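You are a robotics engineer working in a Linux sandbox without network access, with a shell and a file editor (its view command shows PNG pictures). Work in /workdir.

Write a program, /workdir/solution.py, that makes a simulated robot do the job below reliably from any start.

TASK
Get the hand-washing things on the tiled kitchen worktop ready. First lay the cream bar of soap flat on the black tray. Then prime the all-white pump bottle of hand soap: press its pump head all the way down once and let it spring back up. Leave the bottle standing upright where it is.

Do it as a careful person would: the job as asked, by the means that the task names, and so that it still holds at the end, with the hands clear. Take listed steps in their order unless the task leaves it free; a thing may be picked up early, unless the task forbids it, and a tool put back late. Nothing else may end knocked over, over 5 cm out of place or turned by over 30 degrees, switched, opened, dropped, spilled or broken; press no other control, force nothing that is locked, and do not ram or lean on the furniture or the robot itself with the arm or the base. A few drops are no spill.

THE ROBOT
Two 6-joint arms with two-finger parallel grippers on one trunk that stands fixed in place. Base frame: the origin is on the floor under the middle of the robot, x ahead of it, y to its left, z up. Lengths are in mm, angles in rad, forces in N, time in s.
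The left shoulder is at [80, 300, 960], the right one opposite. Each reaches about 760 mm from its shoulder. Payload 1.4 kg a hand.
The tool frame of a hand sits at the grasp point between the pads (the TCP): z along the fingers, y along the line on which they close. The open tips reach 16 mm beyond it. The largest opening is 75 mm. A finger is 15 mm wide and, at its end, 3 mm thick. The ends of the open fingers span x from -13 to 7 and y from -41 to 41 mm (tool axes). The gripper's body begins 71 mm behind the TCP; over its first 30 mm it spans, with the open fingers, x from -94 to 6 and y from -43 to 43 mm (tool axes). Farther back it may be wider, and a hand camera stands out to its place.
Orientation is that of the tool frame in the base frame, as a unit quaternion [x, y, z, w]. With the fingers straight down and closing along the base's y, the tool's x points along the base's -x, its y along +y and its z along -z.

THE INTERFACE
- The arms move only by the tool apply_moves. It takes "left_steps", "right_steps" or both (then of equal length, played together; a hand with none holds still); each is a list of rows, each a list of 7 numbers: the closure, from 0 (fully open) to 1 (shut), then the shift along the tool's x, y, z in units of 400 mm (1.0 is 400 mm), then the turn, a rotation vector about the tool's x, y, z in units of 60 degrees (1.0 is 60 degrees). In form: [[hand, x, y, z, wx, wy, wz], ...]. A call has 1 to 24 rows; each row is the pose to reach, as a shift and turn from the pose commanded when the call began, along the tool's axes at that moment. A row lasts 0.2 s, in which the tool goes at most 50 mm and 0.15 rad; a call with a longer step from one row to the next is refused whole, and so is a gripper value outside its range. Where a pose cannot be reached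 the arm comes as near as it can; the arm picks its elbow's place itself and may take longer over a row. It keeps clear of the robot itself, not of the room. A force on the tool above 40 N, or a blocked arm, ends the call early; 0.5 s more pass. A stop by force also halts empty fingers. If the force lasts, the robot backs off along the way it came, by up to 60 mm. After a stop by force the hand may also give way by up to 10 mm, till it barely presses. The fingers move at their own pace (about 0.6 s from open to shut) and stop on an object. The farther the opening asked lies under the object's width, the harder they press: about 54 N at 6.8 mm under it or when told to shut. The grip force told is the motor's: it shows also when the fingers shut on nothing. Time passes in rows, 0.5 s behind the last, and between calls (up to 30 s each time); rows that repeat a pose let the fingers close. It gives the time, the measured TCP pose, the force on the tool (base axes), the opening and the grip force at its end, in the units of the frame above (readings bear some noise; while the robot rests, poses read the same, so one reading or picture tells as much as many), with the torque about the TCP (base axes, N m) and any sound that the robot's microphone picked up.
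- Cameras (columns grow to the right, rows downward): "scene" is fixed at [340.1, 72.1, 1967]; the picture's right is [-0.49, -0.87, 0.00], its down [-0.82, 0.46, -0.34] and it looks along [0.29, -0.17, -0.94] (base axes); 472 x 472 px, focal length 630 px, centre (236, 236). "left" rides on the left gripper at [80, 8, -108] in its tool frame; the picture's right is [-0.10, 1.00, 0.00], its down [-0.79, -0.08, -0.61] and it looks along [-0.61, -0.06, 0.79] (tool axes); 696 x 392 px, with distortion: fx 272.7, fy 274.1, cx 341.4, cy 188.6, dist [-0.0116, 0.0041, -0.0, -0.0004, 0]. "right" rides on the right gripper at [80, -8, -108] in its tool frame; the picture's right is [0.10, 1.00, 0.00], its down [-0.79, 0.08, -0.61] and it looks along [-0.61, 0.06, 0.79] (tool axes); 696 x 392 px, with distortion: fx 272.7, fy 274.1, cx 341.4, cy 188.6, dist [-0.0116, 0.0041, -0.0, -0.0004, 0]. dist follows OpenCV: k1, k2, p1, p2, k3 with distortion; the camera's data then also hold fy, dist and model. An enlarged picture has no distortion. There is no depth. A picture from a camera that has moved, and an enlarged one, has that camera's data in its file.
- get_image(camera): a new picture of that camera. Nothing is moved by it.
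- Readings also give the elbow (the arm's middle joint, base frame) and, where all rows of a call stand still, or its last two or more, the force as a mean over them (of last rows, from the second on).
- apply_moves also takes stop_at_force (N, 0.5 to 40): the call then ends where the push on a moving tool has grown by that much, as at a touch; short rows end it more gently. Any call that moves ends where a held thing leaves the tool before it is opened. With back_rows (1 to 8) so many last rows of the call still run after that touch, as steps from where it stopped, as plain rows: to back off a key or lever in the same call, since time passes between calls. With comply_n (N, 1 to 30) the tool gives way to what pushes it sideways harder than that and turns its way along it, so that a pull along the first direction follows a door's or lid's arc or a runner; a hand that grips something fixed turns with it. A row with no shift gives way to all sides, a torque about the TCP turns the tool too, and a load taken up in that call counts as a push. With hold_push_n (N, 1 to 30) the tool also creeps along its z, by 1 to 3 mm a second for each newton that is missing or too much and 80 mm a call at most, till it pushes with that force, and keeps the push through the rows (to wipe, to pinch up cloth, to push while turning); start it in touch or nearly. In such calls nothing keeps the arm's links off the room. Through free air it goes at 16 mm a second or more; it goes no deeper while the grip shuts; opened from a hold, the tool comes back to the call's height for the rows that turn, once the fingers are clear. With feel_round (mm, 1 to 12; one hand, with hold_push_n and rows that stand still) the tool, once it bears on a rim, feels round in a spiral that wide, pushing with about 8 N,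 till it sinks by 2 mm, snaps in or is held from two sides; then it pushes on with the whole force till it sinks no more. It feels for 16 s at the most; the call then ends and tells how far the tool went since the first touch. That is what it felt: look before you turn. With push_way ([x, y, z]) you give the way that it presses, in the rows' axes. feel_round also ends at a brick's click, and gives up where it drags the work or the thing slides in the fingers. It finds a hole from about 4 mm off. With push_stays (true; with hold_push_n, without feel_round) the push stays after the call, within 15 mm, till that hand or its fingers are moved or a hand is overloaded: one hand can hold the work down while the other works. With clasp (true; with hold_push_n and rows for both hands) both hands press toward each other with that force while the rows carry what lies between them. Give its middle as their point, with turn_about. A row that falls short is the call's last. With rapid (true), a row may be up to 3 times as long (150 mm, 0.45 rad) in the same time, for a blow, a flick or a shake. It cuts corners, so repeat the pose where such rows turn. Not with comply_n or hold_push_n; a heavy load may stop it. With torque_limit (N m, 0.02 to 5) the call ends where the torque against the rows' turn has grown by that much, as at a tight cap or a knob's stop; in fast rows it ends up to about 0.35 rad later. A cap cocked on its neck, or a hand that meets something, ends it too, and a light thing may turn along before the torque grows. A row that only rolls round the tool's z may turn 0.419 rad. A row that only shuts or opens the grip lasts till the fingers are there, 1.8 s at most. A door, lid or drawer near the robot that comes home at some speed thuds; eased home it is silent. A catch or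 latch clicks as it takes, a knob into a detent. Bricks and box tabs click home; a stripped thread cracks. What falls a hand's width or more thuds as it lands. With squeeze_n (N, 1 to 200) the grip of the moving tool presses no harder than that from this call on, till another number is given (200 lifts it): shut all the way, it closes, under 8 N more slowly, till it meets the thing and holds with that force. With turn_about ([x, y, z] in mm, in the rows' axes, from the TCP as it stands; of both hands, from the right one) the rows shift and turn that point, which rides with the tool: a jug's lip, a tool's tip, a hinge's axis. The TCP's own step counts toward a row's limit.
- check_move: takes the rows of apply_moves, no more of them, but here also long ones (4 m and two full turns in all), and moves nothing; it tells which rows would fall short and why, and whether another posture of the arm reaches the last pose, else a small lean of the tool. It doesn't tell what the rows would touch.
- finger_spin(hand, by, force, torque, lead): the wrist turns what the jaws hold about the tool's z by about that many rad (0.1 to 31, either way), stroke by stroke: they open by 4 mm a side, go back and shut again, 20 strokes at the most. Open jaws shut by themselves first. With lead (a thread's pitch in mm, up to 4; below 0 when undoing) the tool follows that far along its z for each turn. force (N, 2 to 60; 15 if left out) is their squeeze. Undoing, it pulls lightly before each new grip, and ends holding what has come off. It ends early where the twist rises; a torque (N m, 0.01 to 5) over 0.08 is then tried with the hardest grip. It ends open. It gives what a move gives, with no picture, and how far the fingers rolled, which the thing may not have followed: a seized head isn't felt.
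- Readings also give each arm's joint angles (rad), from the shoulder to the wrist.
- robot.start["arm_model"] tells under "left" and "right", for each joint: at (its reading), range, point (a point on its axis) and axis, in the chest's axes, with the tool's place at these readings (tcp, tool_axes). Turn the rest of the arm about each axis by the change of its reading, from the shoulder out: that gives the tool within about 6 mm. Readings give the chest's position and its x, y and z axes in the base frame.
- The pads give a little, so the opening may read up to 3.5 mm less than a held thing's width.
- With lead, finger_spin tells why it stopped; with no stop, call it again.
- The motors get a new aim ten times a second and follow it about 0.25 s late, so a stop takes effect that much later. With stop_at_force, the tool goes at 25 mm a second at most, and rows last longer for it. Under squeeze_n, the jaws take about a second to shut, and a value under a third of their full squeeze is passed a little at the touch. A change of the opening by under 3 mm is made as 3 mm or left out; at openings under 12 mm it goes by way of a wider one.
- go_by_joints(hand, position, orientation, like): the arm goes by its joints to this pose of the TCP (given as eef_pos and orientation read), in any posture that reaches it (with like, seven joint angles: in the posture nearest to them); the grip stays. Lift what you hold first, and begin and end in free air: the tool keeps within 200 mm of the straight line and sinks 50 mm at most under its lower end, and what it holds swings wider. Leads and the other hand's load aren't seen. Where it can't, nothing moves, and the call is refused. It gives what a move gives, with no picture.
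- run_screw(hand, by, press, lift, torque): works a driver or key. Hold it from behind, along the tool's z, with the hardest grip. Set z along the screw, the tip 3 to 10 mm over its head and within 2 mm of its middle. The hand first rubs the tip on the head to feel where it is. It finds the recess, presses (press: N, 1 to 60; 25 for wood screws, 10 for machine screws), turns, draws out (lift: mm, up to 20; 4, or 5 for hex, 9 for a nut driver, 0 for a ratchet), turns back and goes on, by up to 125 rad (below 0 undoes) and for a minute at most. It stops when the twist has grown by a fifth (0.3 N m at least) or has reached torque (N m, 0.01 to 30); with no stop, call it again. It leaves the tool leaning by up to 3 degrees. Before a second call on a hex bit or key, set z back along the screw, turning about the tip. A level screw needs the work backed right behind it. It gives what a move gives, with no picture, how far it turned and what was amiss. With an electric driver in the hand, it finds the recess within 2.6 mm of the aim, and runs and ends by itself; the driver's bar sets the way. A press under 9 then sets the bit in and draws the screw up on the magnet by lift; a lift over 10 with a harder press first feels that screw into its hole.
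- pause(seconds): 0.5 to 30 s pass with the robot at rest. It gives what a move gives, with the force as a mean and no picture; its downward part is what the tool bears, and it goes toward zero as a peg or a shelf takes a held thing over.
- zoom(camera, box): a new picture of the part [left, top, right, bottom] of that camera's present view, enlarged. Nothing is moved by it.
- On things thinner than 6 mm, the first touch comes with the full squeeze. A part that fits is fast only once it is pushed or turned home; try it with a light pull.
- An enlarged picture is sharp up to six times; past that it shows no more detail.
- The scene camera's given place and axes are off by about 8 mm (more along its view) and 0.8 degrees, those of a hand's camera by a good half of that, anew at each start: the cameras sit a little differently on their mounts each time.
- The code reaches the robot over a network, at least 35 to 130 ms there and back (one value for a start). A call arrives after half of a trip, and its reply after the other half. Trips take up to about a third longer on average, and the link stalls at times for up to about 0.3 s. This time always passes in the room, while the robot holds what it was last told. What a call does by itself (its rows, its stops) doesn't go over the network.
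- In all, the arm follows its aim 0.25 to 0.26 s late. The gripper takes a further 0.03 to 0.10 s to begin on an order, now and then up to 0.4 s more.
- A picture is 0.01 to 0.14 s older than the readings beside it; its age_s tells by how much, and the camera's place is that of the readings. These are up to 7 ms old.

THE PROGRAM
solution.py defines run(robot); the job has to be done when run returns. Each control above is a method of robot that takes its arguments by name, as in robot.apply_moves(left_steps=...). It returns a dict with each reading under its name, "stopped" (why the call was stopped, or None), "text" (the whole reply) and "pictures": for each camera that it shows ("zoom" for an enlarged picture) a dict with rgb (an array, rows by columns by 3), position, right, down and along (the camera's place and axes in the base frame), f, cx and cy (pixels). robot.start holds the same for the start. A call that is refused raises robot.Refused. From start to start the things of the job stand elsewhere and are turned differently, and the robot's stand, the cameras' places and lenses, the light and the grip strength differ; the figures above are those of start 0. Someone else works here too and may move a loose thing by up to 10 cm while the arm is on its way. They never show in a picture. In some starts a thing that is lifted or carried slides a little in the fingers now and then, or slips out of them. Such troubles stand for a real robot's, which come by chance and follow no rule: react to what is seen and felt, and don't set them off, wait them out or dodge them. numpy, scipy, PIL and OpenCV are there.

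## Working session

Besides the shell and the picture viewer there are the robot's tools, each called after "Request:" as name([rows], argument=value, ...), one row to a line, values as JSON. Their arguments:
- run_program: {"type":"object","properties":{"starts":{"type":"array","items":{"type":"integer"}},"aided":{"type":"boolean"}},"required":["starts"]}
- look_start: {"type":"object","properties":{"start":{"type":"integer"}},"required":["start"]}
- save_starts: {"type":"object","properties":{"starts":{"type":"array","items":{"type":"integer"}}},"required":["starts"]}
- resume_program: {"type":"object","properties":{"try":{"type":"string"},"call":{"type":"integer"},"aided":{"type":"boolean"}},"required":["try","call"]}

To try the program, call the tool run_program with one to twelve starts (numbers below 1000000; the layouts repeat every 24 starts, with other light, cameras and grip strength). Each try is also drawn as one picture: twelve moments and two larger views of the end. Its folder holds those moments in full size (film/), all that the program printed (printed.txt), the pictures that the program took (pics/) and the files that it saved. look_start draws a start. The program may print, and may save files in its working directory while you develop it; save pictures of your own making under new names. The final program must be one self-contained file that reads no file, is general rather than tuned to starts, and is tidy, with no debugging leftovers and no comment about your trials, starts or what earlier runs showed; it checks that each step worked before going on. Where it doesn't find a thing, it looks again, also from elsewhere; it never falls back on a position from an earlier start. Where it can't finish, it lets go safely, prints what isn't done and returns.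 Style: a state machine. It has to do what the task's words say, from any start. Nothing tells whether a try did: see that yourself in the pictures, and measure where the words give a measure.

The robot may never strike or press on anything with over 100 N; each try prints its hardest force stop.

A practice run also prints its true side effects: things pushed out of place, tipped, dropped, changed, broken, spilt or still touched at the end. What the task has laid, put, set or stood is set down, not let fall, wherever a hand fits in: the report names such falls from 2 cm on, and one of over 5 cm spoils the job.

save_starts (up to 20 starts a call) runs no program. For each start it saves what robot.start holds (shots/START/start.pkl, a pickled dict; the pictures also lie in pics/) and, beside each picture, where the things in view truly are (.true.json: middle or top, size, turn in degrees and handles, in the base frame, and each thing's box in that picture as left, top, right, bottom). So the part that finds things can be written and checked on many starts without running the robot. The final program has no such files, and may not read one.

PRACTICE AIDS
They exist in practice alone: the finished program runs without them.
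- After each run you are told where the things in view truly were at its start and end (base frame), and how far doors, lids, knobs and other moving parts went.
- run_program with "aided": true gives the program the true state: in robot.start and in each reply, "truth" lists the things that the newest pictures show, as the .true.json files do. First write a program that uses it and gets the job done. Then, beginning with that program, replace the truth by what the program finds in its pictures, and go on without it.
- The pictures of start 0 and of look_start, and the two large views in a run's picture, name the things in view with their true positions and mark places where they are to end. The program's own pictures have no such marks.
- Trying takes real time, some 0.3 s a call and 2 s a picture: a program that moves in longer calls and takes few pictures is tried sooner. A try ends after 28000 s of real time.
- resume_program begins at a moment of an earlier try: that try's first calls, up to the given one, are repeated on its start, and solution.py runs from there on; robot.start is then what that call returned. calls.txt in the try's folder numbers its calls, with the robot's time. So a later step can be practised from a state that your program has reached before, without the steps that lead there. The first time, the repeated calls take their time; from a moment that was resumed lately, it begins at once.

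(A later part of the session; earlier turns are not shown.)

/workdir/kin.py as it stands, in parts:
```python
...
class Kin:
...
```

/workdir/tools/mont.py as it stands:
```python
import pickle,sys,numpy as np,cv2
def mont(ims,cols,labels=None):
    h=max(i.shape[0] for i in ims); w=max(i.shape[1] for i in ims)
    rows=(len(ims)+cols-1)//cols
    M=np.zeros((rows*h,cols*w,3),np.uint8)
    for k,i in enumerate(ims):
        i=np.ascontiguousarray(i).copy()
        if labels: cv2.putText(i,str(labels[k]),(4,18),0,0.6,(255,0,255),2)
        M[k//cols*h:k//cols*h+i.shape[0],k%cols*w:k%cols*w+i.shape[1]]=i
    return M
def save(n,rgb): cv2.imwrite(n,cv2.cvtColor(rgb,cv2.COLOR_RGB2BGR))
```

View /workdir/view/a.png

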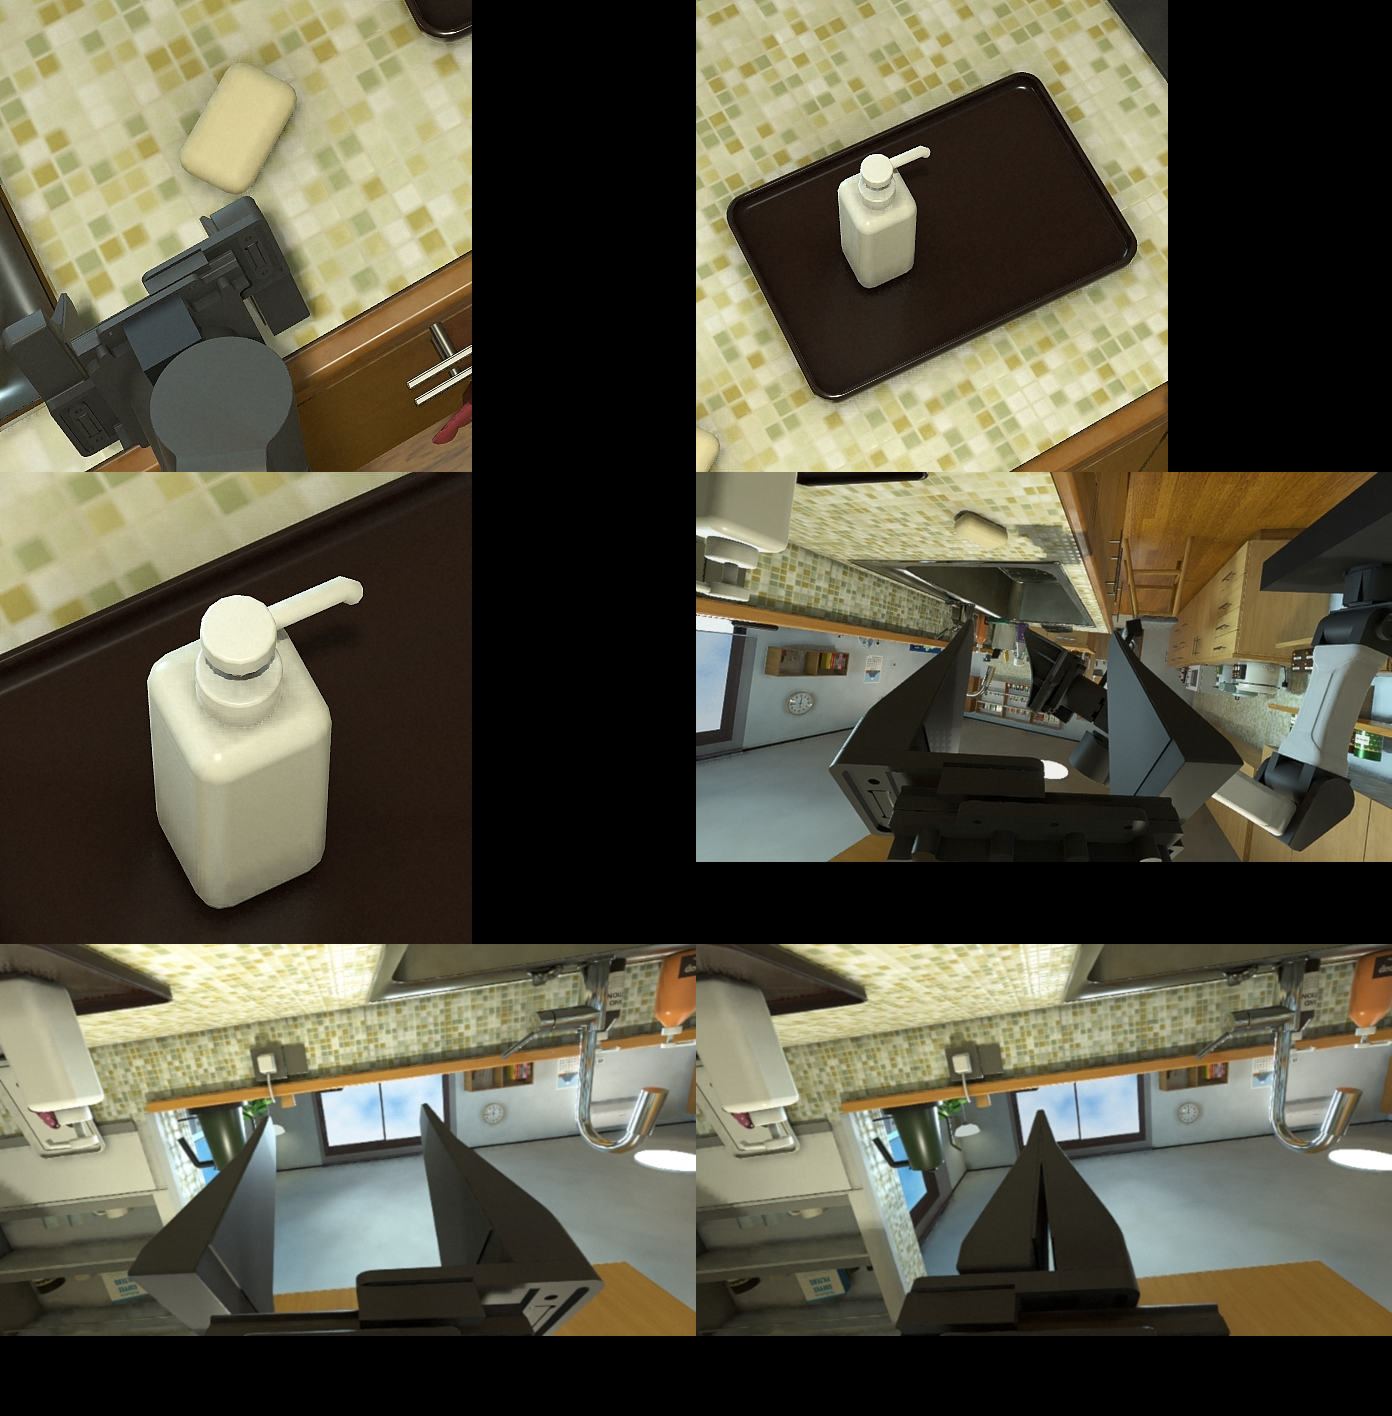

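```bash
cd /workdir; cat > xp.py <<'E'
import pickle,numpy as np
from kin import *
np.set_printoptions(precision=2,suppress=True,linewidth=200)
class X:
    def __init__(s,robot):
        s.r=robot; s.last=dict(robot.start); s.LOG=[('start',robot.start)]
        s.K={h:Kin(robot.start,h) for h in('left','right')}; s.cl={'left':0,'right':0}
    def up(s,tag,r,h=None):
        s.LOG.append((tag,r)); s.last.update({k:v for k,v in r.items() if k!='pictures'})
        if h: print(tag,r['stopped'],r['clock'],r[h+'_eef_pos'],'tilt %.1f'%np.degrees(np.arccos(-s.pose(h)[1][2,2])),'F',r[h+'_force'],r.get(h+'_mean force',''),'op',r[h+'_opening'],[k+str(r[k]) for k in r if 'reach' in k or 'sound' in k])
        return r
    def pose(s,h): return np.array(s.last[h+'_eef_pos']),Rot.from_quat(s.last[h+'_orientation']).as_matrix()
    def go(s,h,p,R):
        return s.up('go',s.r.go_by_joints(hand=h,position=list(map(float,p)),orientation=Rot.from_matrix(R).as_quat().tolist()),h)
    def move(s,h,p,R=None,step=30,cl=None,hold=0,**kw):
        p0,R0=s.pose(h); R=R0 if R is None else R
        if cl is not None: s.cl[h]=cl
        d=R0.T@(np.array(p)-p0); w=Rot.from_matrix(R0.T@R).as_rotvec()
        n=int(max(1,np.ceil(np.linalg.norm(d)/step),np.ceil(np.linalg.norm(w)/0.12)))
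        rows=[[s.cl[h],*(d*k/n/400),*(w*k/n/(np.pi/3))] for k in list(range(1,n+1))+[n]*hold]
        return s.up('move',s.r.apply_moves(**{h+'_steps':[[float(v) for v in r] for r in rows]},**kw),h)
    def shift(s,h,d,**kw): return s.move(h,s.pose(h)[0]+d,**kw)
    def img(s,c): return s.up('img',s.r.get_image(camera=c))['pictures'][c]
    def zoom(s,c,box): return s.up('zoom',s.r.zoom(camera=c,box=[float(b) for b in box]))['pictures']['zoom']
    def zoomat(s,p,half):
        c=s.r.start['pictures']['scene']; u=proj(c,p); hw=half*c['f']/((np.array(p)-c['position'])@c['along'])
        u=np.clip(u,hw,472-hw)
        return s.zoom('scene',[u[0]-hw,u[1]-hw,u[0]+hw,u[1]+hw])
    def save(s): pickle.dump(s.LOG,open('log.pkl','wb'))
def proj(c,p):
    d=np.asarray(p,float)-c['position']; z=d@c['along']
    return np.stack([c['cx']+c['f']*(d@c['right'])/z,c['cy']+c.get('fy',c['f'])*(d@c['down'])/z],-1)
E
cat > solution.py <<'E'
import sys
sys.path.insert(0,'/workdir')
from xp import *
def run(robot):
    x=X(robot); h='left'
    x.shift(h,[0,0,100])
    x.go(h,[680,100,1120],pose(-20,90,np.pi/2)); x.zoomat([600,100,1120],170); x.zoomat([640,110,1120],75)
    x.go(h,[680,100,1120],pose(-20,90,0)); x.zoomat([600,100,1120],170)
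    x.shift(h,[0,0,0],cl=1); x.zoomat([640,110,1120],75)
    x.go(h,[680,100,1120],pose(-20,90,-np.pi/2)); x.zoomat([600,100,1120],170); x.zoomat([640,110,1120],75)
    for t,r in((65,690),(55,660),(45,620)):
        p=np.array([60,300,0])+(r+20)*np.array([np.cos(-.17),np.sin(-.17),0])
        x.go(h,p+[0,0,990],pose(-10,t)); x.img('left')
        x.shift(h,[0,0,-115],step=5,stop_at_force=10); x.img('left')
        x.shift(h,[0,0,60])
    x.save()
E
```

```text
(no output)
```

Request:
run_program(starts=[0])

```text
start 0: the program crashed; ended at 6 s after 12 calls; force stops 0; side effects: none; picture: runs/004_start0/film.png
truly, at the start (base frame, mm): bar of soap middle [654.0, 75.0, 892.0], turned -56.0 degrees; tea tray top [729.0, -204.0, 885.0], turned 86.0 degrees; hand soap pump middle [732.0, -162.0, 1050.0], slid to -0.0 (shut 0.0, open 13.0); left burner knob middle [507.0, -430.0, 780.0], turned to -0.0 degrees (shut 0.0, open 150.0); rear burner knob middle [507.0, -430.0, 700.0], turned to 0.0 degrees (shut 0.0, open 150.0); lacquer tray middle [729.0, -204.0, 889.0], turned 86.0 degrees; hand soap bottle middle [732.0, -154.0, 957.0], turned -3.0 degrees; chopstick drawer middle [702.0, -61.0, 767.0], slid to 0.0 (shut 0.0, open 400.0); right sink cupboard door middle [523.0, 448.0, 505.0], turned to 0.0 degrees (shut 0.0, open 100.0); fish grill drawer middle [602.0, -655.0, 704.0], slid to 0.0 (shut 0.0, open 320.0)
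truly, at the end (base frame, mm): bar of soap middle [654.0, 75.0, 892.0], turned -56.0 degrees; tea tray top [729.0, -204.0, 885.0], turned 86.0 degrees; hand soap pump middle [732.0, -162.0, 1050.0], slid to -0.0 (shut 0.0, open 13.0); left burner knob middle [507.0, -430.0, 780.0], turned to -0.0 degrees (shut 0.0, open 150.0); rear burner knob middle [507.0, -430.0, 700.0], turned to 0.0 degrees (shut 0.0, open 150.0); hand soap bottle middle [732.0, -154.0, 957.0], turned -3.0 degrees; lacquer tray middle [729.0, -204.0, 889.0], turned 86.0 degrees; chopstick drawer middle [702.0, -61.0, 767.0], slid to 0.0 (shut 0.0, open 400.0); fish grill drawer middle [602.0, -655.0, 704.0], slid to 0.0 (shut 0.0, open 320.0)
truly, parts that move: hand soap pump slides from 0 (shut) to 13 (open) mm: -0 at the start, -0 to -0 on the way, -0 at the end; left burner knob turns from 0 (shut) to 150 (open) degrees: -0 at the start, -0 to -0 on the way, -0 at the end; rear burner knob turns from 0 (shut) to 150 (open) degrees: 0 at the start, 0 to 0 on the way, 0 at the end; chopstick drawer slides from 0 (shut) to 400 (open) mm: 0 at the start, 0 to 0 on the way, 0 at the end; right sink cupboard door turns from 0 (shut) to 100 (open) degrees: 0 at the start, 0 to 0 on the way, 0 at the end; fish grill drawer slides from 0 (shut) to 320 (open) mm: 0 at the start, 0 to 0 on the way, 0 at the end
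move None 1.4 [396.9, 299.8, 988.4] tilt 0.6 F [3.2, 0.0, 0.0]  op 74.9 []
go None 2.8 [678.5, 102.2, 1128.7] tilt 90.6 F [-3.6, 0.8, 0.8]  op 74.9 []
go None 3.8 [678.3, 101.1, 1127.8] tilt 90.6 F [-4.2, 1.1, -0.2]  op 74.9 []
move None 5.2 [678.2, 100.5, 1128.2] tilt 90.6 F [0.1, 0.1, 1.0] [0.14, -0.03, 1.37] op 0.0 []
go None 6.1 [678.1, 100.1, 1128.0] tilt 90.6 F [-3.0, 1.0, -0.4]  op 0.0 []
Traceback (most recent call last):
  File "solution.py", line 13, in run
    x.go(h,p+[0,0,990],pose(-10,t)); x.img('left')
    ~~~~^^^^^^^^^^^^^^^^^^^^^^^^^^^
  File "/workdir/xp.py", line 14, in go
    return s.up('go',s.r.go_by_joints(hand=h,position=list(map(float,p)),orientation=Rot.from_matrix(R).as_quat().tolist()),h)
                     ~~~~~~~~~~~~~~~~^^^^^^^^^^^^^^^^^^^^^^^^^^^^^^^^^^^^^^^^^^^^^^^^^^^^^^^^^^^^^^^^^^^^^^^^^^^^^^^^^^^^^^
Refused: it found no way there; nothing moved
```

```bash
cd /workdir; ls runs/004_start0/pics/*.png; python3 -c "
import sys,glob; sys.path.insert(0,'tools')
from mont import *
save('view/a.png',mont([cv2.imread(n)[...,::-1] for n in sorted(glob.glob('runs/004_start0/pics/*zoom.png'))],3))
"
```

```text
runs/004_start0/pics/000_left.png
runs/004_start0/pics/000_right.png
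runs/004_start0/pics/000_scene.png
runs/004_start0/pics/003_zoom.png
runs/004_start0/pics/004_zoom.png
runs/004_start0/pics/006_zoom.png
runs/004_start0/pics/009_zoom.png
runs/004_start0/pics/011_zoom.png
runs/004_start0/pics/012_zoom.png
```

View /workdir/view/a.png

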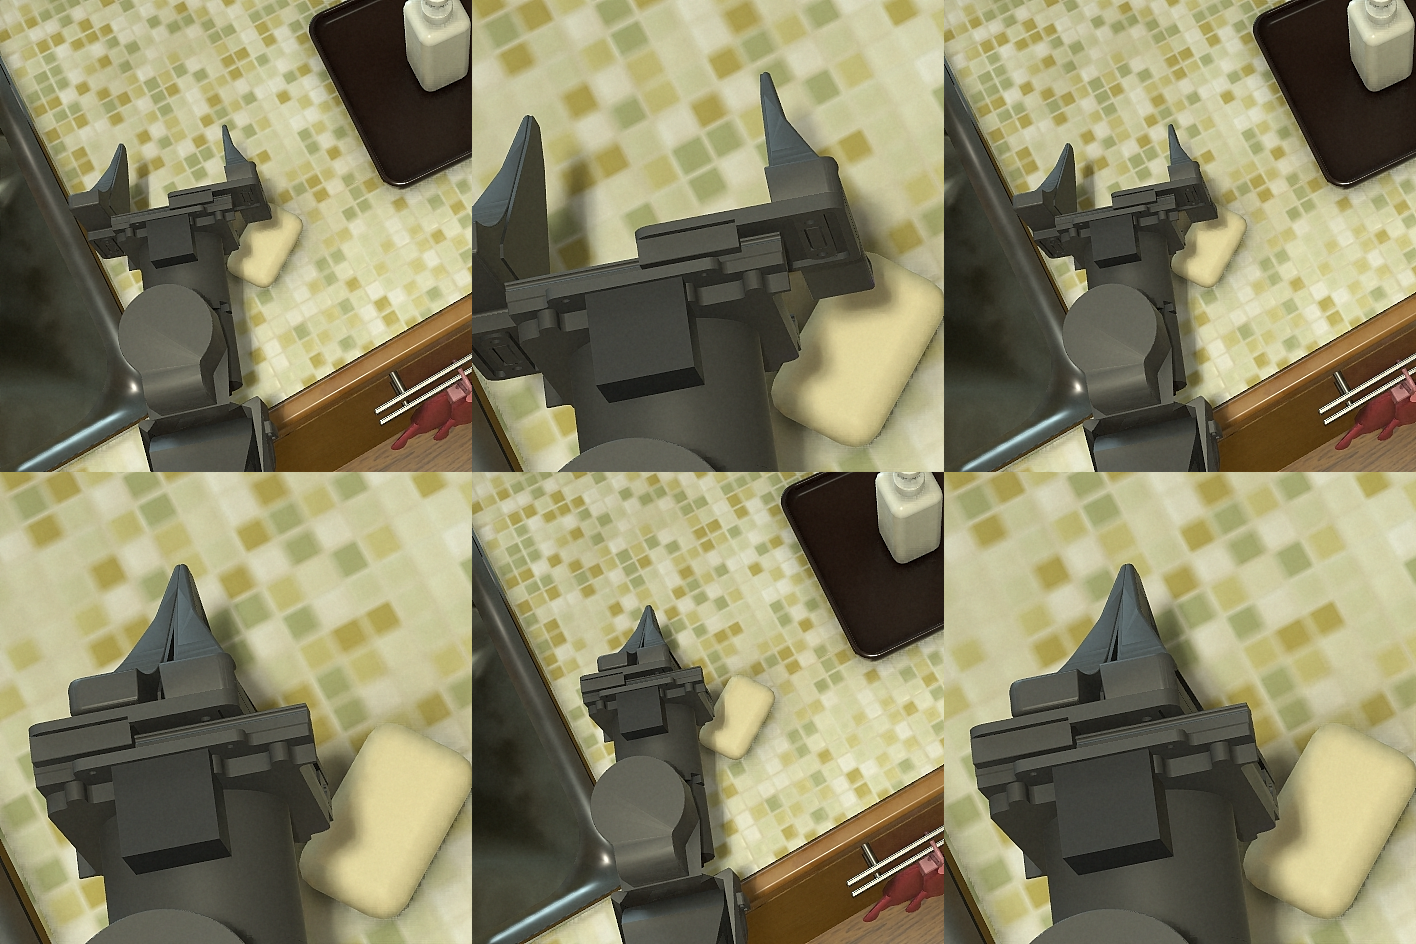

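```bash
cd /workdir; cat > solution.py <<'E'
import sys
sys.path.insert(0,'/workdir')
from xp import *
def run(robot):
    x=X(robot); h='left'
    x.shift(h,[0,0,100],cl=1)
    x.go(h,[600,60,1120],pose(-20,90,90)); x.zoomat([520,90,1120],170); x.zoomat([560,70,1120],75)
    x.go(h,[600,160,1120],pose(-20,90,-90)); x.zoomat([520,190,1120],170); x.zoomat([560,170,1120],75)
    for t,r in((65,670),(55,635),(45,595)):
        p=np.array([60,300,0])+(r+20)*np.array([np.cos(-.2),np.sin(-.2),0])
        x.go(h,p+[0,0,965],pose(-11,t)); x.img('left')
        x.shift(h,[0,0,-92],step=5,stop_at_force=10); x.img('left')
        x.shift(h,[0,0,60])
    x.save()
E
```

```text
(no output)
```

Request:
run_program(starts=[0], aided=true)

```text
start 0: the program ran to its end; ended at 20 s after 22 calls; force stops 0; side effects: none; picture: runs/005_start0/film.png
truly, at the start (base frame, mm): bar of soap middle [654.0, 75.0, 892.0], turned -56.0 degrees; tea tray top [729.0, -204.0, 885.0], turned 86.0 degrees; hand soap pump middle [732.0, -162.0, 1050.0], slid to -0.0 (shut 0.0, open 13.0); left burner knob middle [507.0, -430.0, 780.0], turned to -0.0 degrees (shut 0.0, open 150.0); rear burner knob middle [507.0, -430.0, 700.0], turned to 0.0 degrees (shut 0.0, open 150.0); lacquer tray middle [729.0, -204.0, 889.0], turned 86.0 degrees; hand soap bottle middle [732.0, -154.0, 957.0], turned -3.0 degrees; chopstick drawer middle [702.0, -61.0, 767.0], slid to 0.0 (shut 0.0, open 400.0); right sink cupboard door middle [523.0, 448.0, 505.0], turned to 0.0 degrees (shut 0.0, open 100.0); fish grill drawer middle [602.0, -655.0, 704.0], slid to 0.0 (shut 0.0, open 320.0)
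truly, at the end (base frame, mm): bar of soap middle [654.0, 75.0, 892.0], turned -56.0 degrees; tea tray top [729.0, -204.0, 885.0], turned 86.0 degrees; hand soap pump middle [732.0, -162.0, 1050.0], slid to -0.0 (shut 0.0, open 13.0); left burner knob middle [507.0, -430.0, 780.0], turned to -0.0 degrees (shut 0.0, open 150.0); rear burner knob middle [507.0, -430.0, 700.0], turned to 0.0 degrees (shut 0.0, open 150.0); chopstick drawer middle [702.0, -61.0, 767.0], slid to 0.0 (shut 0.0, open 400.0); lacquer tray middle [729.0, -204.0, 889.0], turned 86.0 degrees; hand soap bottle middle [732.0, -154.0, 957.0], turned -3.0 degrees; fish grill drawer middle [602.0, -655.0, 704.0], slid to 0.0 (shut 0.0, open 320.0)
truly, parts that move: hand soap pump slides from 0 (shut) to 13 (open) mm: -0 at the start, -0 to -0 on the way, -0 at the end; left burner knob turns from 0 (shut) to 150 (open) degrees: -0 at the start, -0 to -0 on the way, -0 at the end; rear burner knob turns from 0 (shut) to 150 (open) degrees: 0 at the start, 0 to 0 on the way, 0 at the end; chopstick drawer slides from 0 (shut) to 400 (open) mm: 0 at the start, 0 to 0 on the way, 0 at the end; right sink cupboard door turns from 0 (shut) to 100 (open) degrees: 0 at the start, 0 to 0 on the way, 0 at the end; fish grill drawer slides from 0 (shut) to 320 (open) mm: 0 at the start, 0 to 0 on the way, 0 at the end
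move None 1.4 [396.6, 299.8, 988.4] tilt 0.5 F [1.9, -0.1, -0.6]  op 0.0 []
go None 2.9 [602.7, 58.0, 1112.8] tilt 89.1 F [4.9, -3.5, -0.3]  op 0.0 []
go None 4.9 [602.5, 158.0, 1114.5] tilt 89.3 F [5.4, -0.6, 1.3]  op 0.0 []
go None 6.5 [735.7, 164.6, 970.1] tilt 65.7 F [-11.1, 2.7, -2.6]  op 0.0 []
move stopped in row 13 (left hand): the force on the tool changed by as much as was asked; the commanded pose now lies on the row's line, as far along as the tool got 9.7 [734.9, 164.6, 926.6] tilt 65.1 F [-4.1, 0.6, -0.3]  op 0.0 []
move None 10.9 [736.4, 164.1, 985.1] tilt 65.6 F [-4.7, 1.5, -2.9]  op 0.0 []
go None 11.8 [704.4, 170.6, 953.2] tilt 54.6 F [12.0, -2.5, 0.4]  op 0.0 []
move stopped in row 16 (left hand): the force on the tool changed by as much as was asked; the commanded pose now lies on the row's line, as far along as the tool got 15.6 [704.8, 172.1, 904.3] tilt 55.8 F [-3.5, 1.7, -0.1]  op 0.0 []
move None 16.8 [705.0, 173.4, 959.3] tilt 55.6 F [-3.5, 0.3, -2.8]  op 0.0 []
go None 17.7 [663.2, 179.2, 952.1] tilt 44.0 F [-8.9, 2.1, -3.2]  op 0.0 []
move stopped in row 2 (left hand): the force on the tool changed by as much as was asked; the commanded pose now lies on the row's line, as far along as the tool got 18.7 [665.1, 179.6, 951.8] tilt 44.7 F [7.0, -0.6, 2.3]  op 0.0 []
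move None 19.7 [664.3, 178.5, 1026.2] tilt 48.3 F [-5.5, 1.4, 1.0]  op 0.0 ['left hand out of reach, approached as far as the arm canrow 2 (row 2: the arm is stretched; short by 9.0 mm and 0.0 rad)']
```

```bash
cd /workdir; python3 -c "
import sys,glob; sys.path.insert(0,'tools')
from mont import *
save('view/a.png',mont([cv2.imread(n)[...,::-1] for n in sorted(glob.glob('runs/005_start0/pics/*zoom.png'))],4))
save('view/b.png',mont([cv2.imread(n)[::-1,::-1,::-1] for n in sorted(glob.glob('runs/005_start0/pics/*left.png'))[1:]],2))
"
```

```text
(no output)
```

View /workdir/view/a.png

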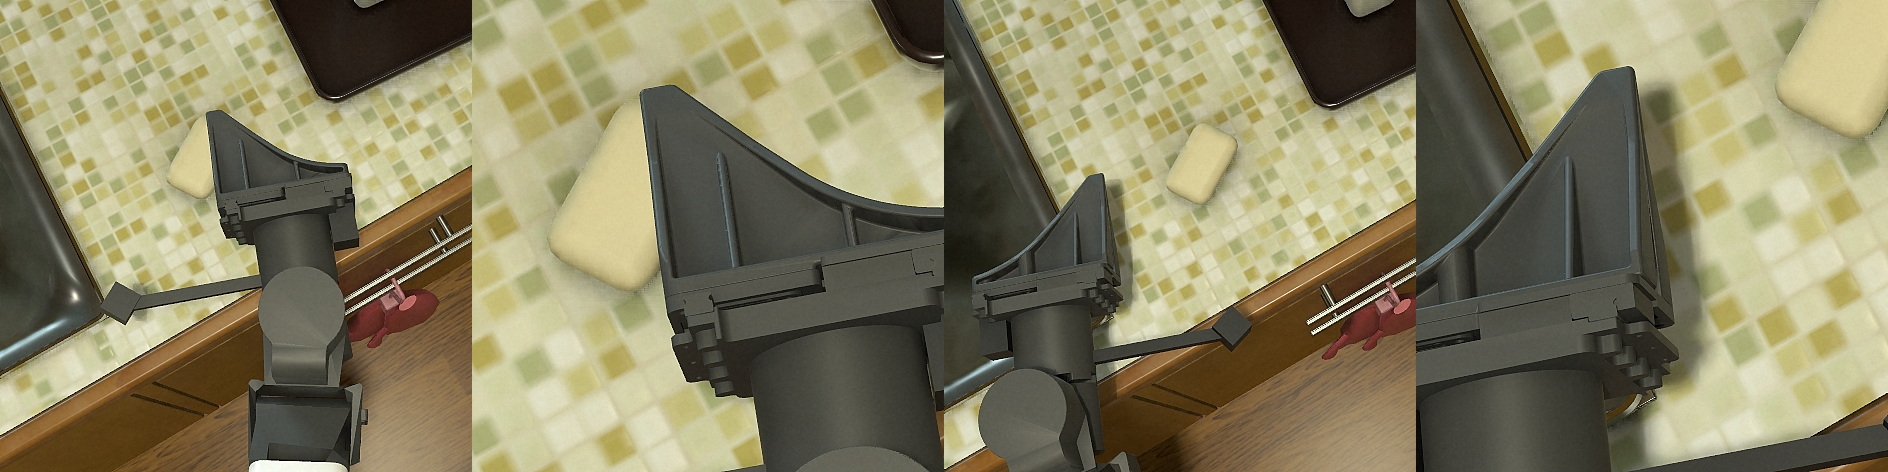

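View /workdir/view/b.png

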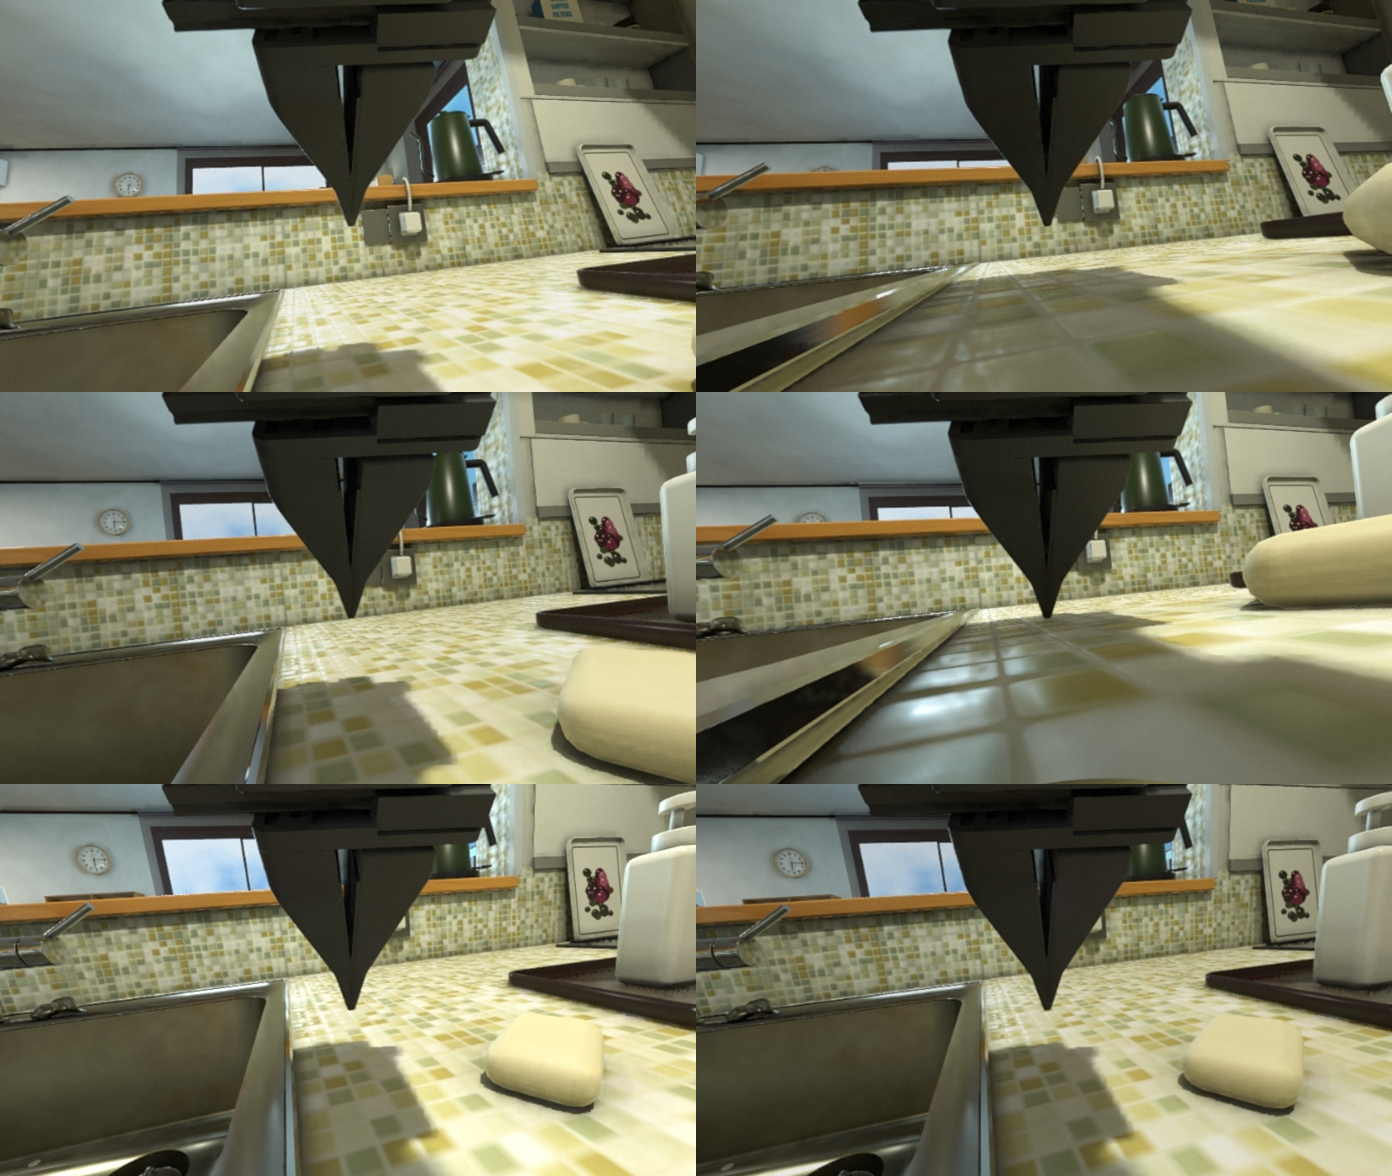

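```bash
cd /workdir; cat >> xp.py <<'E'
def truth(r,name):
    t=r.get('truth')
    if isinstance(t,dict):
        t=[x for v in t.values() for x in (v if isinstance(v,list) else v.get('things',[]) if isinstance(v,dict) else [])]
    for x in t or []:
        if x['name']==name: return x
def azim(h,p): return np.degrees(np.arctan2(p[1]-(300 if h=='left' else -300),p[0]-60))
E
cat > solution.py <<'E'
import sys
sys.path.insert(0,'/workdir')
from xp import *
def run(robot):
    x=X(robot); h='left'
    print(str(robot.start['truth'])[:300])
    soap=truth(robot.start,'bar of soap'); c=np.array(soap['centre'])
    pump=np.array(truth(robot.start,'hand soap pump')['handles'][0])
    for p in ([600,130],[600,-130],[800,130],[800,-130]): x.zoomat(p+[880],170)
    x.shift(h,[0,0,100],cl=1)
    az=azim(h,c); R=pose(az,48); tip=np.array([4,0,16.])
    x.go(h,c+[0,0,60]-R@tip,R); x.img(h)
    x.move(h,c+[0,0,27]-R@tip,R); x.img(h)
    for k in range(9):
        x.shift(h,[0,0,-4],hold=2)
    x.img(h)
    u=np.array([np.cos(np.radians(az)),np.sin(np.radians(az)),0])
    for k in range(3):
        x.shift(h,-u*20,step=5,hold=2); x.img(h); print(truth(x.last,'bar of soap'))
    x.shift(h,[0,0,70]); x.img(h)
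    x.go(h,[400,300,1000],pose(0,30))
    h='right'
    x.shift(h,[0,0,100],cl=1)
    az=azim(h,pump); R=pose(az,85); u=np.array([np.cos(np.radians(az)),np.sin(np.radians(az)),0])
    x.go(h,pump-u*150+[0,0,45],R); x.img(h)
    x.move(h,pump-u*8+[0,0,40],R); x.img(h); x.zoomat(pump,70)
    x.move(h,pump-u*8+[0,0,20],R); x.img(h)
    for k in range(16):
        r=x.shift(h,[0,0,-4],hold=2); x.img(h); print('   pump',truth(x.last,'hand soap pump')['now'],r[h+'_torque'],r[h+'_joint angles'])
        if r['stopped'] or r[h+'_force'][2]>33: break
    x.shift(h,[0,0,80],step=8); x.img(h)
    x.save()
E
```

```text
(no output)
```

Request:
run_program(starts=[0], aided=true)

```text
start 0: the program ran to its end; ended at 51 s after 70 calls; force stops 0; side effects: none; picture: runs/006_start0/film.png
truly, at the start (base frame, mm): bar of soap middle [654.0, 75.0, 892.0], turned -56.0 degrees; tea tray top [729.0, -204.0, 885.0], turned 86.0 degrees; hand soap pump middle [732.0, -162.0, 1050.0], slid to -0.0 (shut 0.0, open 13.0); left burner knob middle [507.0, -430.0, 780.0], turned to -0.0 degrees (shut 0.0, open 150.0); rear burner knob middle [507.0, -430.0, 700.0], turned to 0.0 degrees (shut 0.0, open 150.0); lacquer tray middle [729.0, -204.0, 889.0], turned 86.0 degrees; hand soap bottle middle [732.0, -154.0, 957.0], turned -3.0 degrees; chopstick drawer middle [702.0, -61.0, 767.0], slid to 0.0 (shut 0.0, open 400.0); right sink cupboard door middle [523.0, 448.0, 505.0], turned to 0.0 degrees (shut 0.0, open 100.0); fish grill drawer middle [602.0, -655.0, 704.0], slid to 0.0 (shut 0.0, open 320.0)
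truly, at the end (base frame, mm): bar of soap middle [654.0, 75.0, 892.0], turned -57.0 degrees; tea tray top [729.0, -204.0, 885.0], turned 86.0 degrees; hand soap pump middle [732.0, -162.0, 1050.0], slid to -0.0 (shut 0.0, open 13.0); hand soap bottle middle [732.0, -154.0, 957.0], turned -3.0 degrees; lacquer tray middle [729.0, -204.0, 889.0], turned 86.0 degrees; chopstick drawer middle [702.0, -61.0, 767.0], slid to 0.0 (shut 0.0, open 400.0)
truly, parts that move: hand soap pump slides from 0 (shut) to 13 (open) mm: -0 at the start, -0 to -0 on the way, -0 at the end; left burner knob turns from 0 (shut) to 150 (open) degrees: -0 at the start, -0 to -0 on the way, -0 at the end; rear burner knob turns from 0 (shut) to 150 (open) degrees: 0 at the start, 0 to 0 on the way, 0 at the end; chopstick drawer slides from 0 (shut) to 400 (open) mm: 0 at the start, 0 to 0 on the way, 0 at the end; right sink cupboard door turns from 0 (shut) to 100 (open) degrees: 0 at the start, 0 to 0 on the way, 0 at the end; fish grill drawer slides from 0 (shut) to 320 (open) mm: 0 at the start, 0 to 0 on the way, 0 at the end
.38, 0.1, 2.62] op 0.0 []
   pump -0.0 [-0.04, 0.04, -0.02] [0.216, 0.726, 0.0, 1.187, -0.257, 1.576, 0.0]
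move None 33.0 [726.3, -154.9, 1063.2] tilt 85.1 F [-0.1, 0.5, 1.7] [-0.08, 0.03, 2.44] op 0.0 []
   pump -0.0 [-0.09, 0.06, -0.01] [0.216, 0.728, 0.0, 1.199, -0.271, 1.576, 0.0]
move None 34.3 [726.5, -155.6, 1059.2] tilt 85.1 F [0.8, 0.4, 2.2] [1.88, 0.36, 2.6] op 0.0 []
   pump -0.0 [-0.05, 0.08, -0.02] [0.215, 0.731, 0.0, 1.211, -0.286, 1.576, 0.0]
move None 35.5 [726.4, -155.7, 1054.2] tilt 85.0 F [0.2, 1.4, 1.1] [0.94, 0.34, 2.31] op 0.0 []
   pump -0.0 [-0.05, 0.05, -0.01] [0.215, 0.735, 0.0, 1.223, -0.3, 1.576, 0.0]
move None 36.8 [726.8, -155.2, 1050.8] tilt 85.0 F [-0.4, -0.6, 2.3] [0.04, 0.44, 2.1] op 0.0 []
   pump -0.0 [-0.06, 0.09, 0.0] [0.215, 0.738, 0.0, 1.23, -0.312, 1.576, 0.0]
move None 38.0 [727.4, -155.5, 1047.3] tilt 85.1 F [0.0, -0.1, 2.2] [-1.05, 0.04, 2.34] op 0.0 []
   pump -0.0 [-0.03, 0.03, -0.05] [0.215, 0.744, 0.0, 1.237, -0.325, 1.576, 0.0]
move None 39.2 [726.7, -155.8, 1042.6] tilt 85.0 F [-0.1, -0.5, 1.2] [-0.19, -0.33, 2.06] op 0.0 []
   pump -0.0 [-0.03, 0.09, -0.01] [0.215, 0.744, 0.0, 1.255, -0.34, 1.576, 0.0]
move None 40.5 [726.1, -155.7, 1037.1] tilt 84.9 F [-0.3, 0.4, 1.8] [-1.19, -0.08, 1.68] op 0.0 []
   pump -0.0 [-0.03, 0.08, -0.03] [0.215, 0.747, 0.0, 1.269, -0.356, 1.576, 0.0]
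move None 41.7 [727.0, -154.8, 1034.5] tilt 85.1 F [0.2, -0.1, 2.9] [0.36, -0.03, 2.24] op 0.0 []
   pump -0.0 [-0.02, 0.07, -0.01] [0.216, 0.754, 0.0, 1.272, -0.368, 1.576, 0.0]
move None 42.9 [726.3, -155.3, 1031.1] tilt 85.0 F [0.0, 0.5, 2.0] [-0.11, -0.13, 2.51] op 0.0 []
   pump -0.0 [-0.06, 0.1, -0.02] [0.215, 0.754, 0.0, 1.286, -0.382, 1.576, 0.0]
move None 44.2 [726.4, -155.4, 1026.7] tilt 85.0 F [0.2, -1.0, 2.5] [0.48, -0.02, 2.3] op 0.0 []
   pump -0.0 [-0.01, 0.05, -0.02] [0.215, 0.759, 0.0, 1.293, -0.396, 1.576, 0.0]
move None 45.5 [725.9, -155.5, 1022.9] tilt 85.0 F [0.2, 0.9, 0.8] [0.16, 0.55, 2.38] op 0.0 []
   pump -0.0 [-0.05, 0.09, -0.03] [0.215, 0.761, 0.0, 1.306, -0.408, 1.576, 0.0]
move None 46.8 [726.1, -155.5, 1018.5] tilt 85.0 F [0.4, 0.4, 2.3] [-0.38, -0.17, 2.1] op 0.0 []
   pump -0.0 [-0.04, 0.06, 0.0] [0.215, 0.764, 0.0, 1.316, -0.424, 1.576, 0.0]
move None 48.0 [726.3, -155.2, 1014.2] tilt 85.0 F [-1.0, -0.8, 2.0] [-2.01, -0.31, 2.36] op 0.0 []
   pump -0.0 [-0.06, 0.05, -0.02] [0.215, 0.771, 0.0, 1.323, -0.436, 1.576, 0.0]
move None 50.7 [729.7, -154.8, 1069.9] tilt 83.4 F [-0.9, 0.4, -3.3]  op 0.0 []
```

```bash
cd /workdir; head -32 runs/006_start0/printed.txt | cut -c1-190; python3 -c "
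import sys,glob; sys.path.insert(0,'tools')
from mont import *
R=sorted(glob.glob('runs/006_start0/pics/*right.png'))[1:]; L=sorted(glob.glob('runs/006_start0/pics/*left.png'))[1:]; Z=sorted(glob.glob('runs/006_start0/pics/*zoom.png'))
print(R,L)
save('view/b.png',mont([cv2.imread(n)[::-1,::-1,::-1] for n in [L[1],L[2],R[1],R[-2]]]+[cv2.imread(Z[-1])[40:432,:,::-1]],2))
"
```

```text
[{'name': 'bar of soap', 'centre': [654.0, 75.0, 892.0], 'size': [75.0, 48.0, 24.0], 'yaw': -56.0, 'tilt': 0, 'foot_top_z': [880.0, 904.0]}, {'name': 'tea tray', 'top': [729.0, -204.0, 885.0
move None 1.6 [396.1, 299.9, 988.1] tilt 0.6 F [-4.7, 0.1, -3.5]  op 0.0 []
go None 2.7 [639.3, 75.5, 958.9] tilt 46.7 F [-10.6, 2.6, -4.0]  op 0.0 []
move None 3.7 [650.7, 77.8, 936.7] tilt 48.7 F [12.1, -6.0, 1.1]  op 0.0 []
move None 4.9 [650.4, 78.0, 929.4] tilt 48.6 F [7.8, -3.2, 1.0] [10.65, -4.46, 1.23] op 0.0 []
move None 6.1 [653.0, 78.0, 929.1] tilt 49.4 F [8.0, -3.0, 1.7] [9.37, -4.41, 1.88] op 0.0 []
move None 7.2 [654.2, 78.1, 928.7] tilt 50.0 F [6.7, -3.4, 1.8] [8.02, -3.11, 2.18] op 0.0 []
move None 8.4 [656.2, 78.0, 928.6] tilt 50.8 F [6.7, -3.2, 1.8] [7.72, -3.42, 2.25] op 0.0 []
move None 9.6 [658.4, 77.2, 928.7] tilt 51.6 F [7.7, -2.6, 2.6] [8.13, -3.71, 2.59] op 0.0 []
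move None 10.8 [660.1, 76.6, 928.3] tilt 52.3 F [7.3, -2.5, 3.0] [8.89, -3.75, 2.91] op 0.0 []
move None 11.9 [660.2, 76.5, 927.9] tilt 52.9 F [4.1, -1.9, 3.1] [6.32, -3.07, 3.13] op 0.0 []
move None 13.1 [660.5, 76.3, 927.4] tilt 53.0 F [3.2, -1.8, 2.9] [2.8, -1.35, 3.15] op 0.0 []
move None 14.3 [663.4, 75.7, 927.3] tilt 54.0 F [5.3, -2.9, 4.1] [6.8, -2.93, 3.92] op 0.0 []
move None 16.3 [645.1, 82.6, 927.3] tilt 53.9 F [4.9, -2.1, 2.7] [6.12, -2.88, 2.58] op 0.0 []
{'name': 'bar of soap', 'centre': [654.0, 75.0, 892.0], 'size': [75.0, 48.0, 24.0], 'yaw': -57.0, 'tilt': 0, 'foot_top_z': [880.0, 904.0]}
move None 18.3 [624.9, 89.7, 927.2] tilt 53.5 F [5.2, -2.7, 3.0] [7.04, -2.71, 3.02] op 0.0 []
{'name': 'bar of soap', 'centre': [654.0, 75.0, 892.0], 'size': [75.0, 48.0, 24.0], 'yaw': -57.0, 'tilt': 0, 'foot_top_z': [880.0, 904.0]}
move None 20.4 [607.3, 97.4, 926.8] tilt 53.4 F [0.3, -1.2, 2.5] [6.31, -3.16, 3.08] op 0.0 []
{'name': 'bar of soap', 'centre': [654.0, 75.0, 892.0], 'size': [75.0, 48.0, 24.0], 'yaw': -57.0, 'tilt': 0, 'foot_top_z': [880.0, 904.0]}
move None 21.6 [600.8, 100.1, 970.1] tilt 48.9 F [-2.1, 1.2, -2.3]  op 0.0 []
go None 22.8 [401.2, 298.8, 998.4] tilt 29.7 F [5.5, 0.6, 2.2]  op 0.0 []
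move None 24.2 [399.5, -302.8, 984.0] tilt 0.4 F [-1.1, -0.3, -1.9]  op 0.0 []
go None 25.6 [588.1, -186.1, 1102.8] tilt 84.8 F [3.7, 0.5, 0.4]  op 0.0 []
move None 27.2 [716.9, -155.8, 1104.2] tilt 85.7 F [-8.9, -2.0, -2.2]  op 0.0 []
move None 28.1 [725.4, -153.9, 1076.1] tilt 84.9 F [-5.3, -1.1, 0.8]  op 0.0 []
move None 29.4 [726.0, -154.5, 1075.0] tilt 85.0 F [-0.2, 0.1, 0.8] [0.28, -0.01, 2.24] op 0.0 []
   pump -0.0 [-0.08, 0.06, -0.01] [0.216, 0.723, 0.0, 1.162, -0.227, 1.576, 0.0]
move None 30.6 [725.9, -154.4, 1070.2] tilt 85.0 F [1.4, -0.5, 2.4] [2.06, 0.31, 2.16] op 0.0 []
   pump -0.0 [-0.06, 0.06, 0.0] [0.216, 0.723, 0.0, 1.182, -0.248, 1.576, 0.0]
move None 31.8 [726.3, -154.9, 1067.4] tilt 85.1 F [-0.7, -0.3, 1.9] [0.38, 0.1, 2.62] op 0.0 []
   pump -0.0 [-0.04, 0.04, -0.02] [0.216, 0.726, 0.0, 1.187, -0.257, 1.576, 0.0]
move None 33.0 [726.3, -154.9, 1063.2] tilt 85.1 F [-0.1, 0.5, 1.7] [-0.08, 0.03, 2.44] op 0.0 []
['runs/006_start0/pics/035_right.png', 'runs/006_start0/pics/037_right.png', 'runs/006_start0/pics/040_right.png', 'runs/006_start0/pics/043_right.png', 'runs/006_start0/pics/045_right.png', 'runs/006_start0/pics/047_right.png', 'runs/006_start0/pics/049_right.png', 'runs/006_start0/pics/051_right.png', 'runs/006_start0/pics/054_right.png', 'runs/006_start0/pics/056_right.png', 'runs/006_start0/pics/058_right.png', 'runs/006_start0/pics/060_right.png', 'runs/006_start0/pics/062_right.png', 'runs/006_start0/pics/065_right.png', 'runs/006_start0/pics/067_right.png', 'runs/006_start0/pics/069_right.png', 'runs/006_start0/pics/071_right.png', 'runs/006_start0/pics/074_right.png', 'runs/006_start0/pics/076_right.png', 'runs/006_start0/pics/079_right.png'] ['runs/006_start0/pics/007_left.png', 'runs/006_start0/pics/009_left.png', 'runs/006_start0/pics/021_left.png',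 'runs/006_start0/pics/023_left.png', 'runs/006_start0/pics/026_left.png', 'runs/006_start0/pics/028_left.png', 'runs/006_start0/pics/030_left.png']
```

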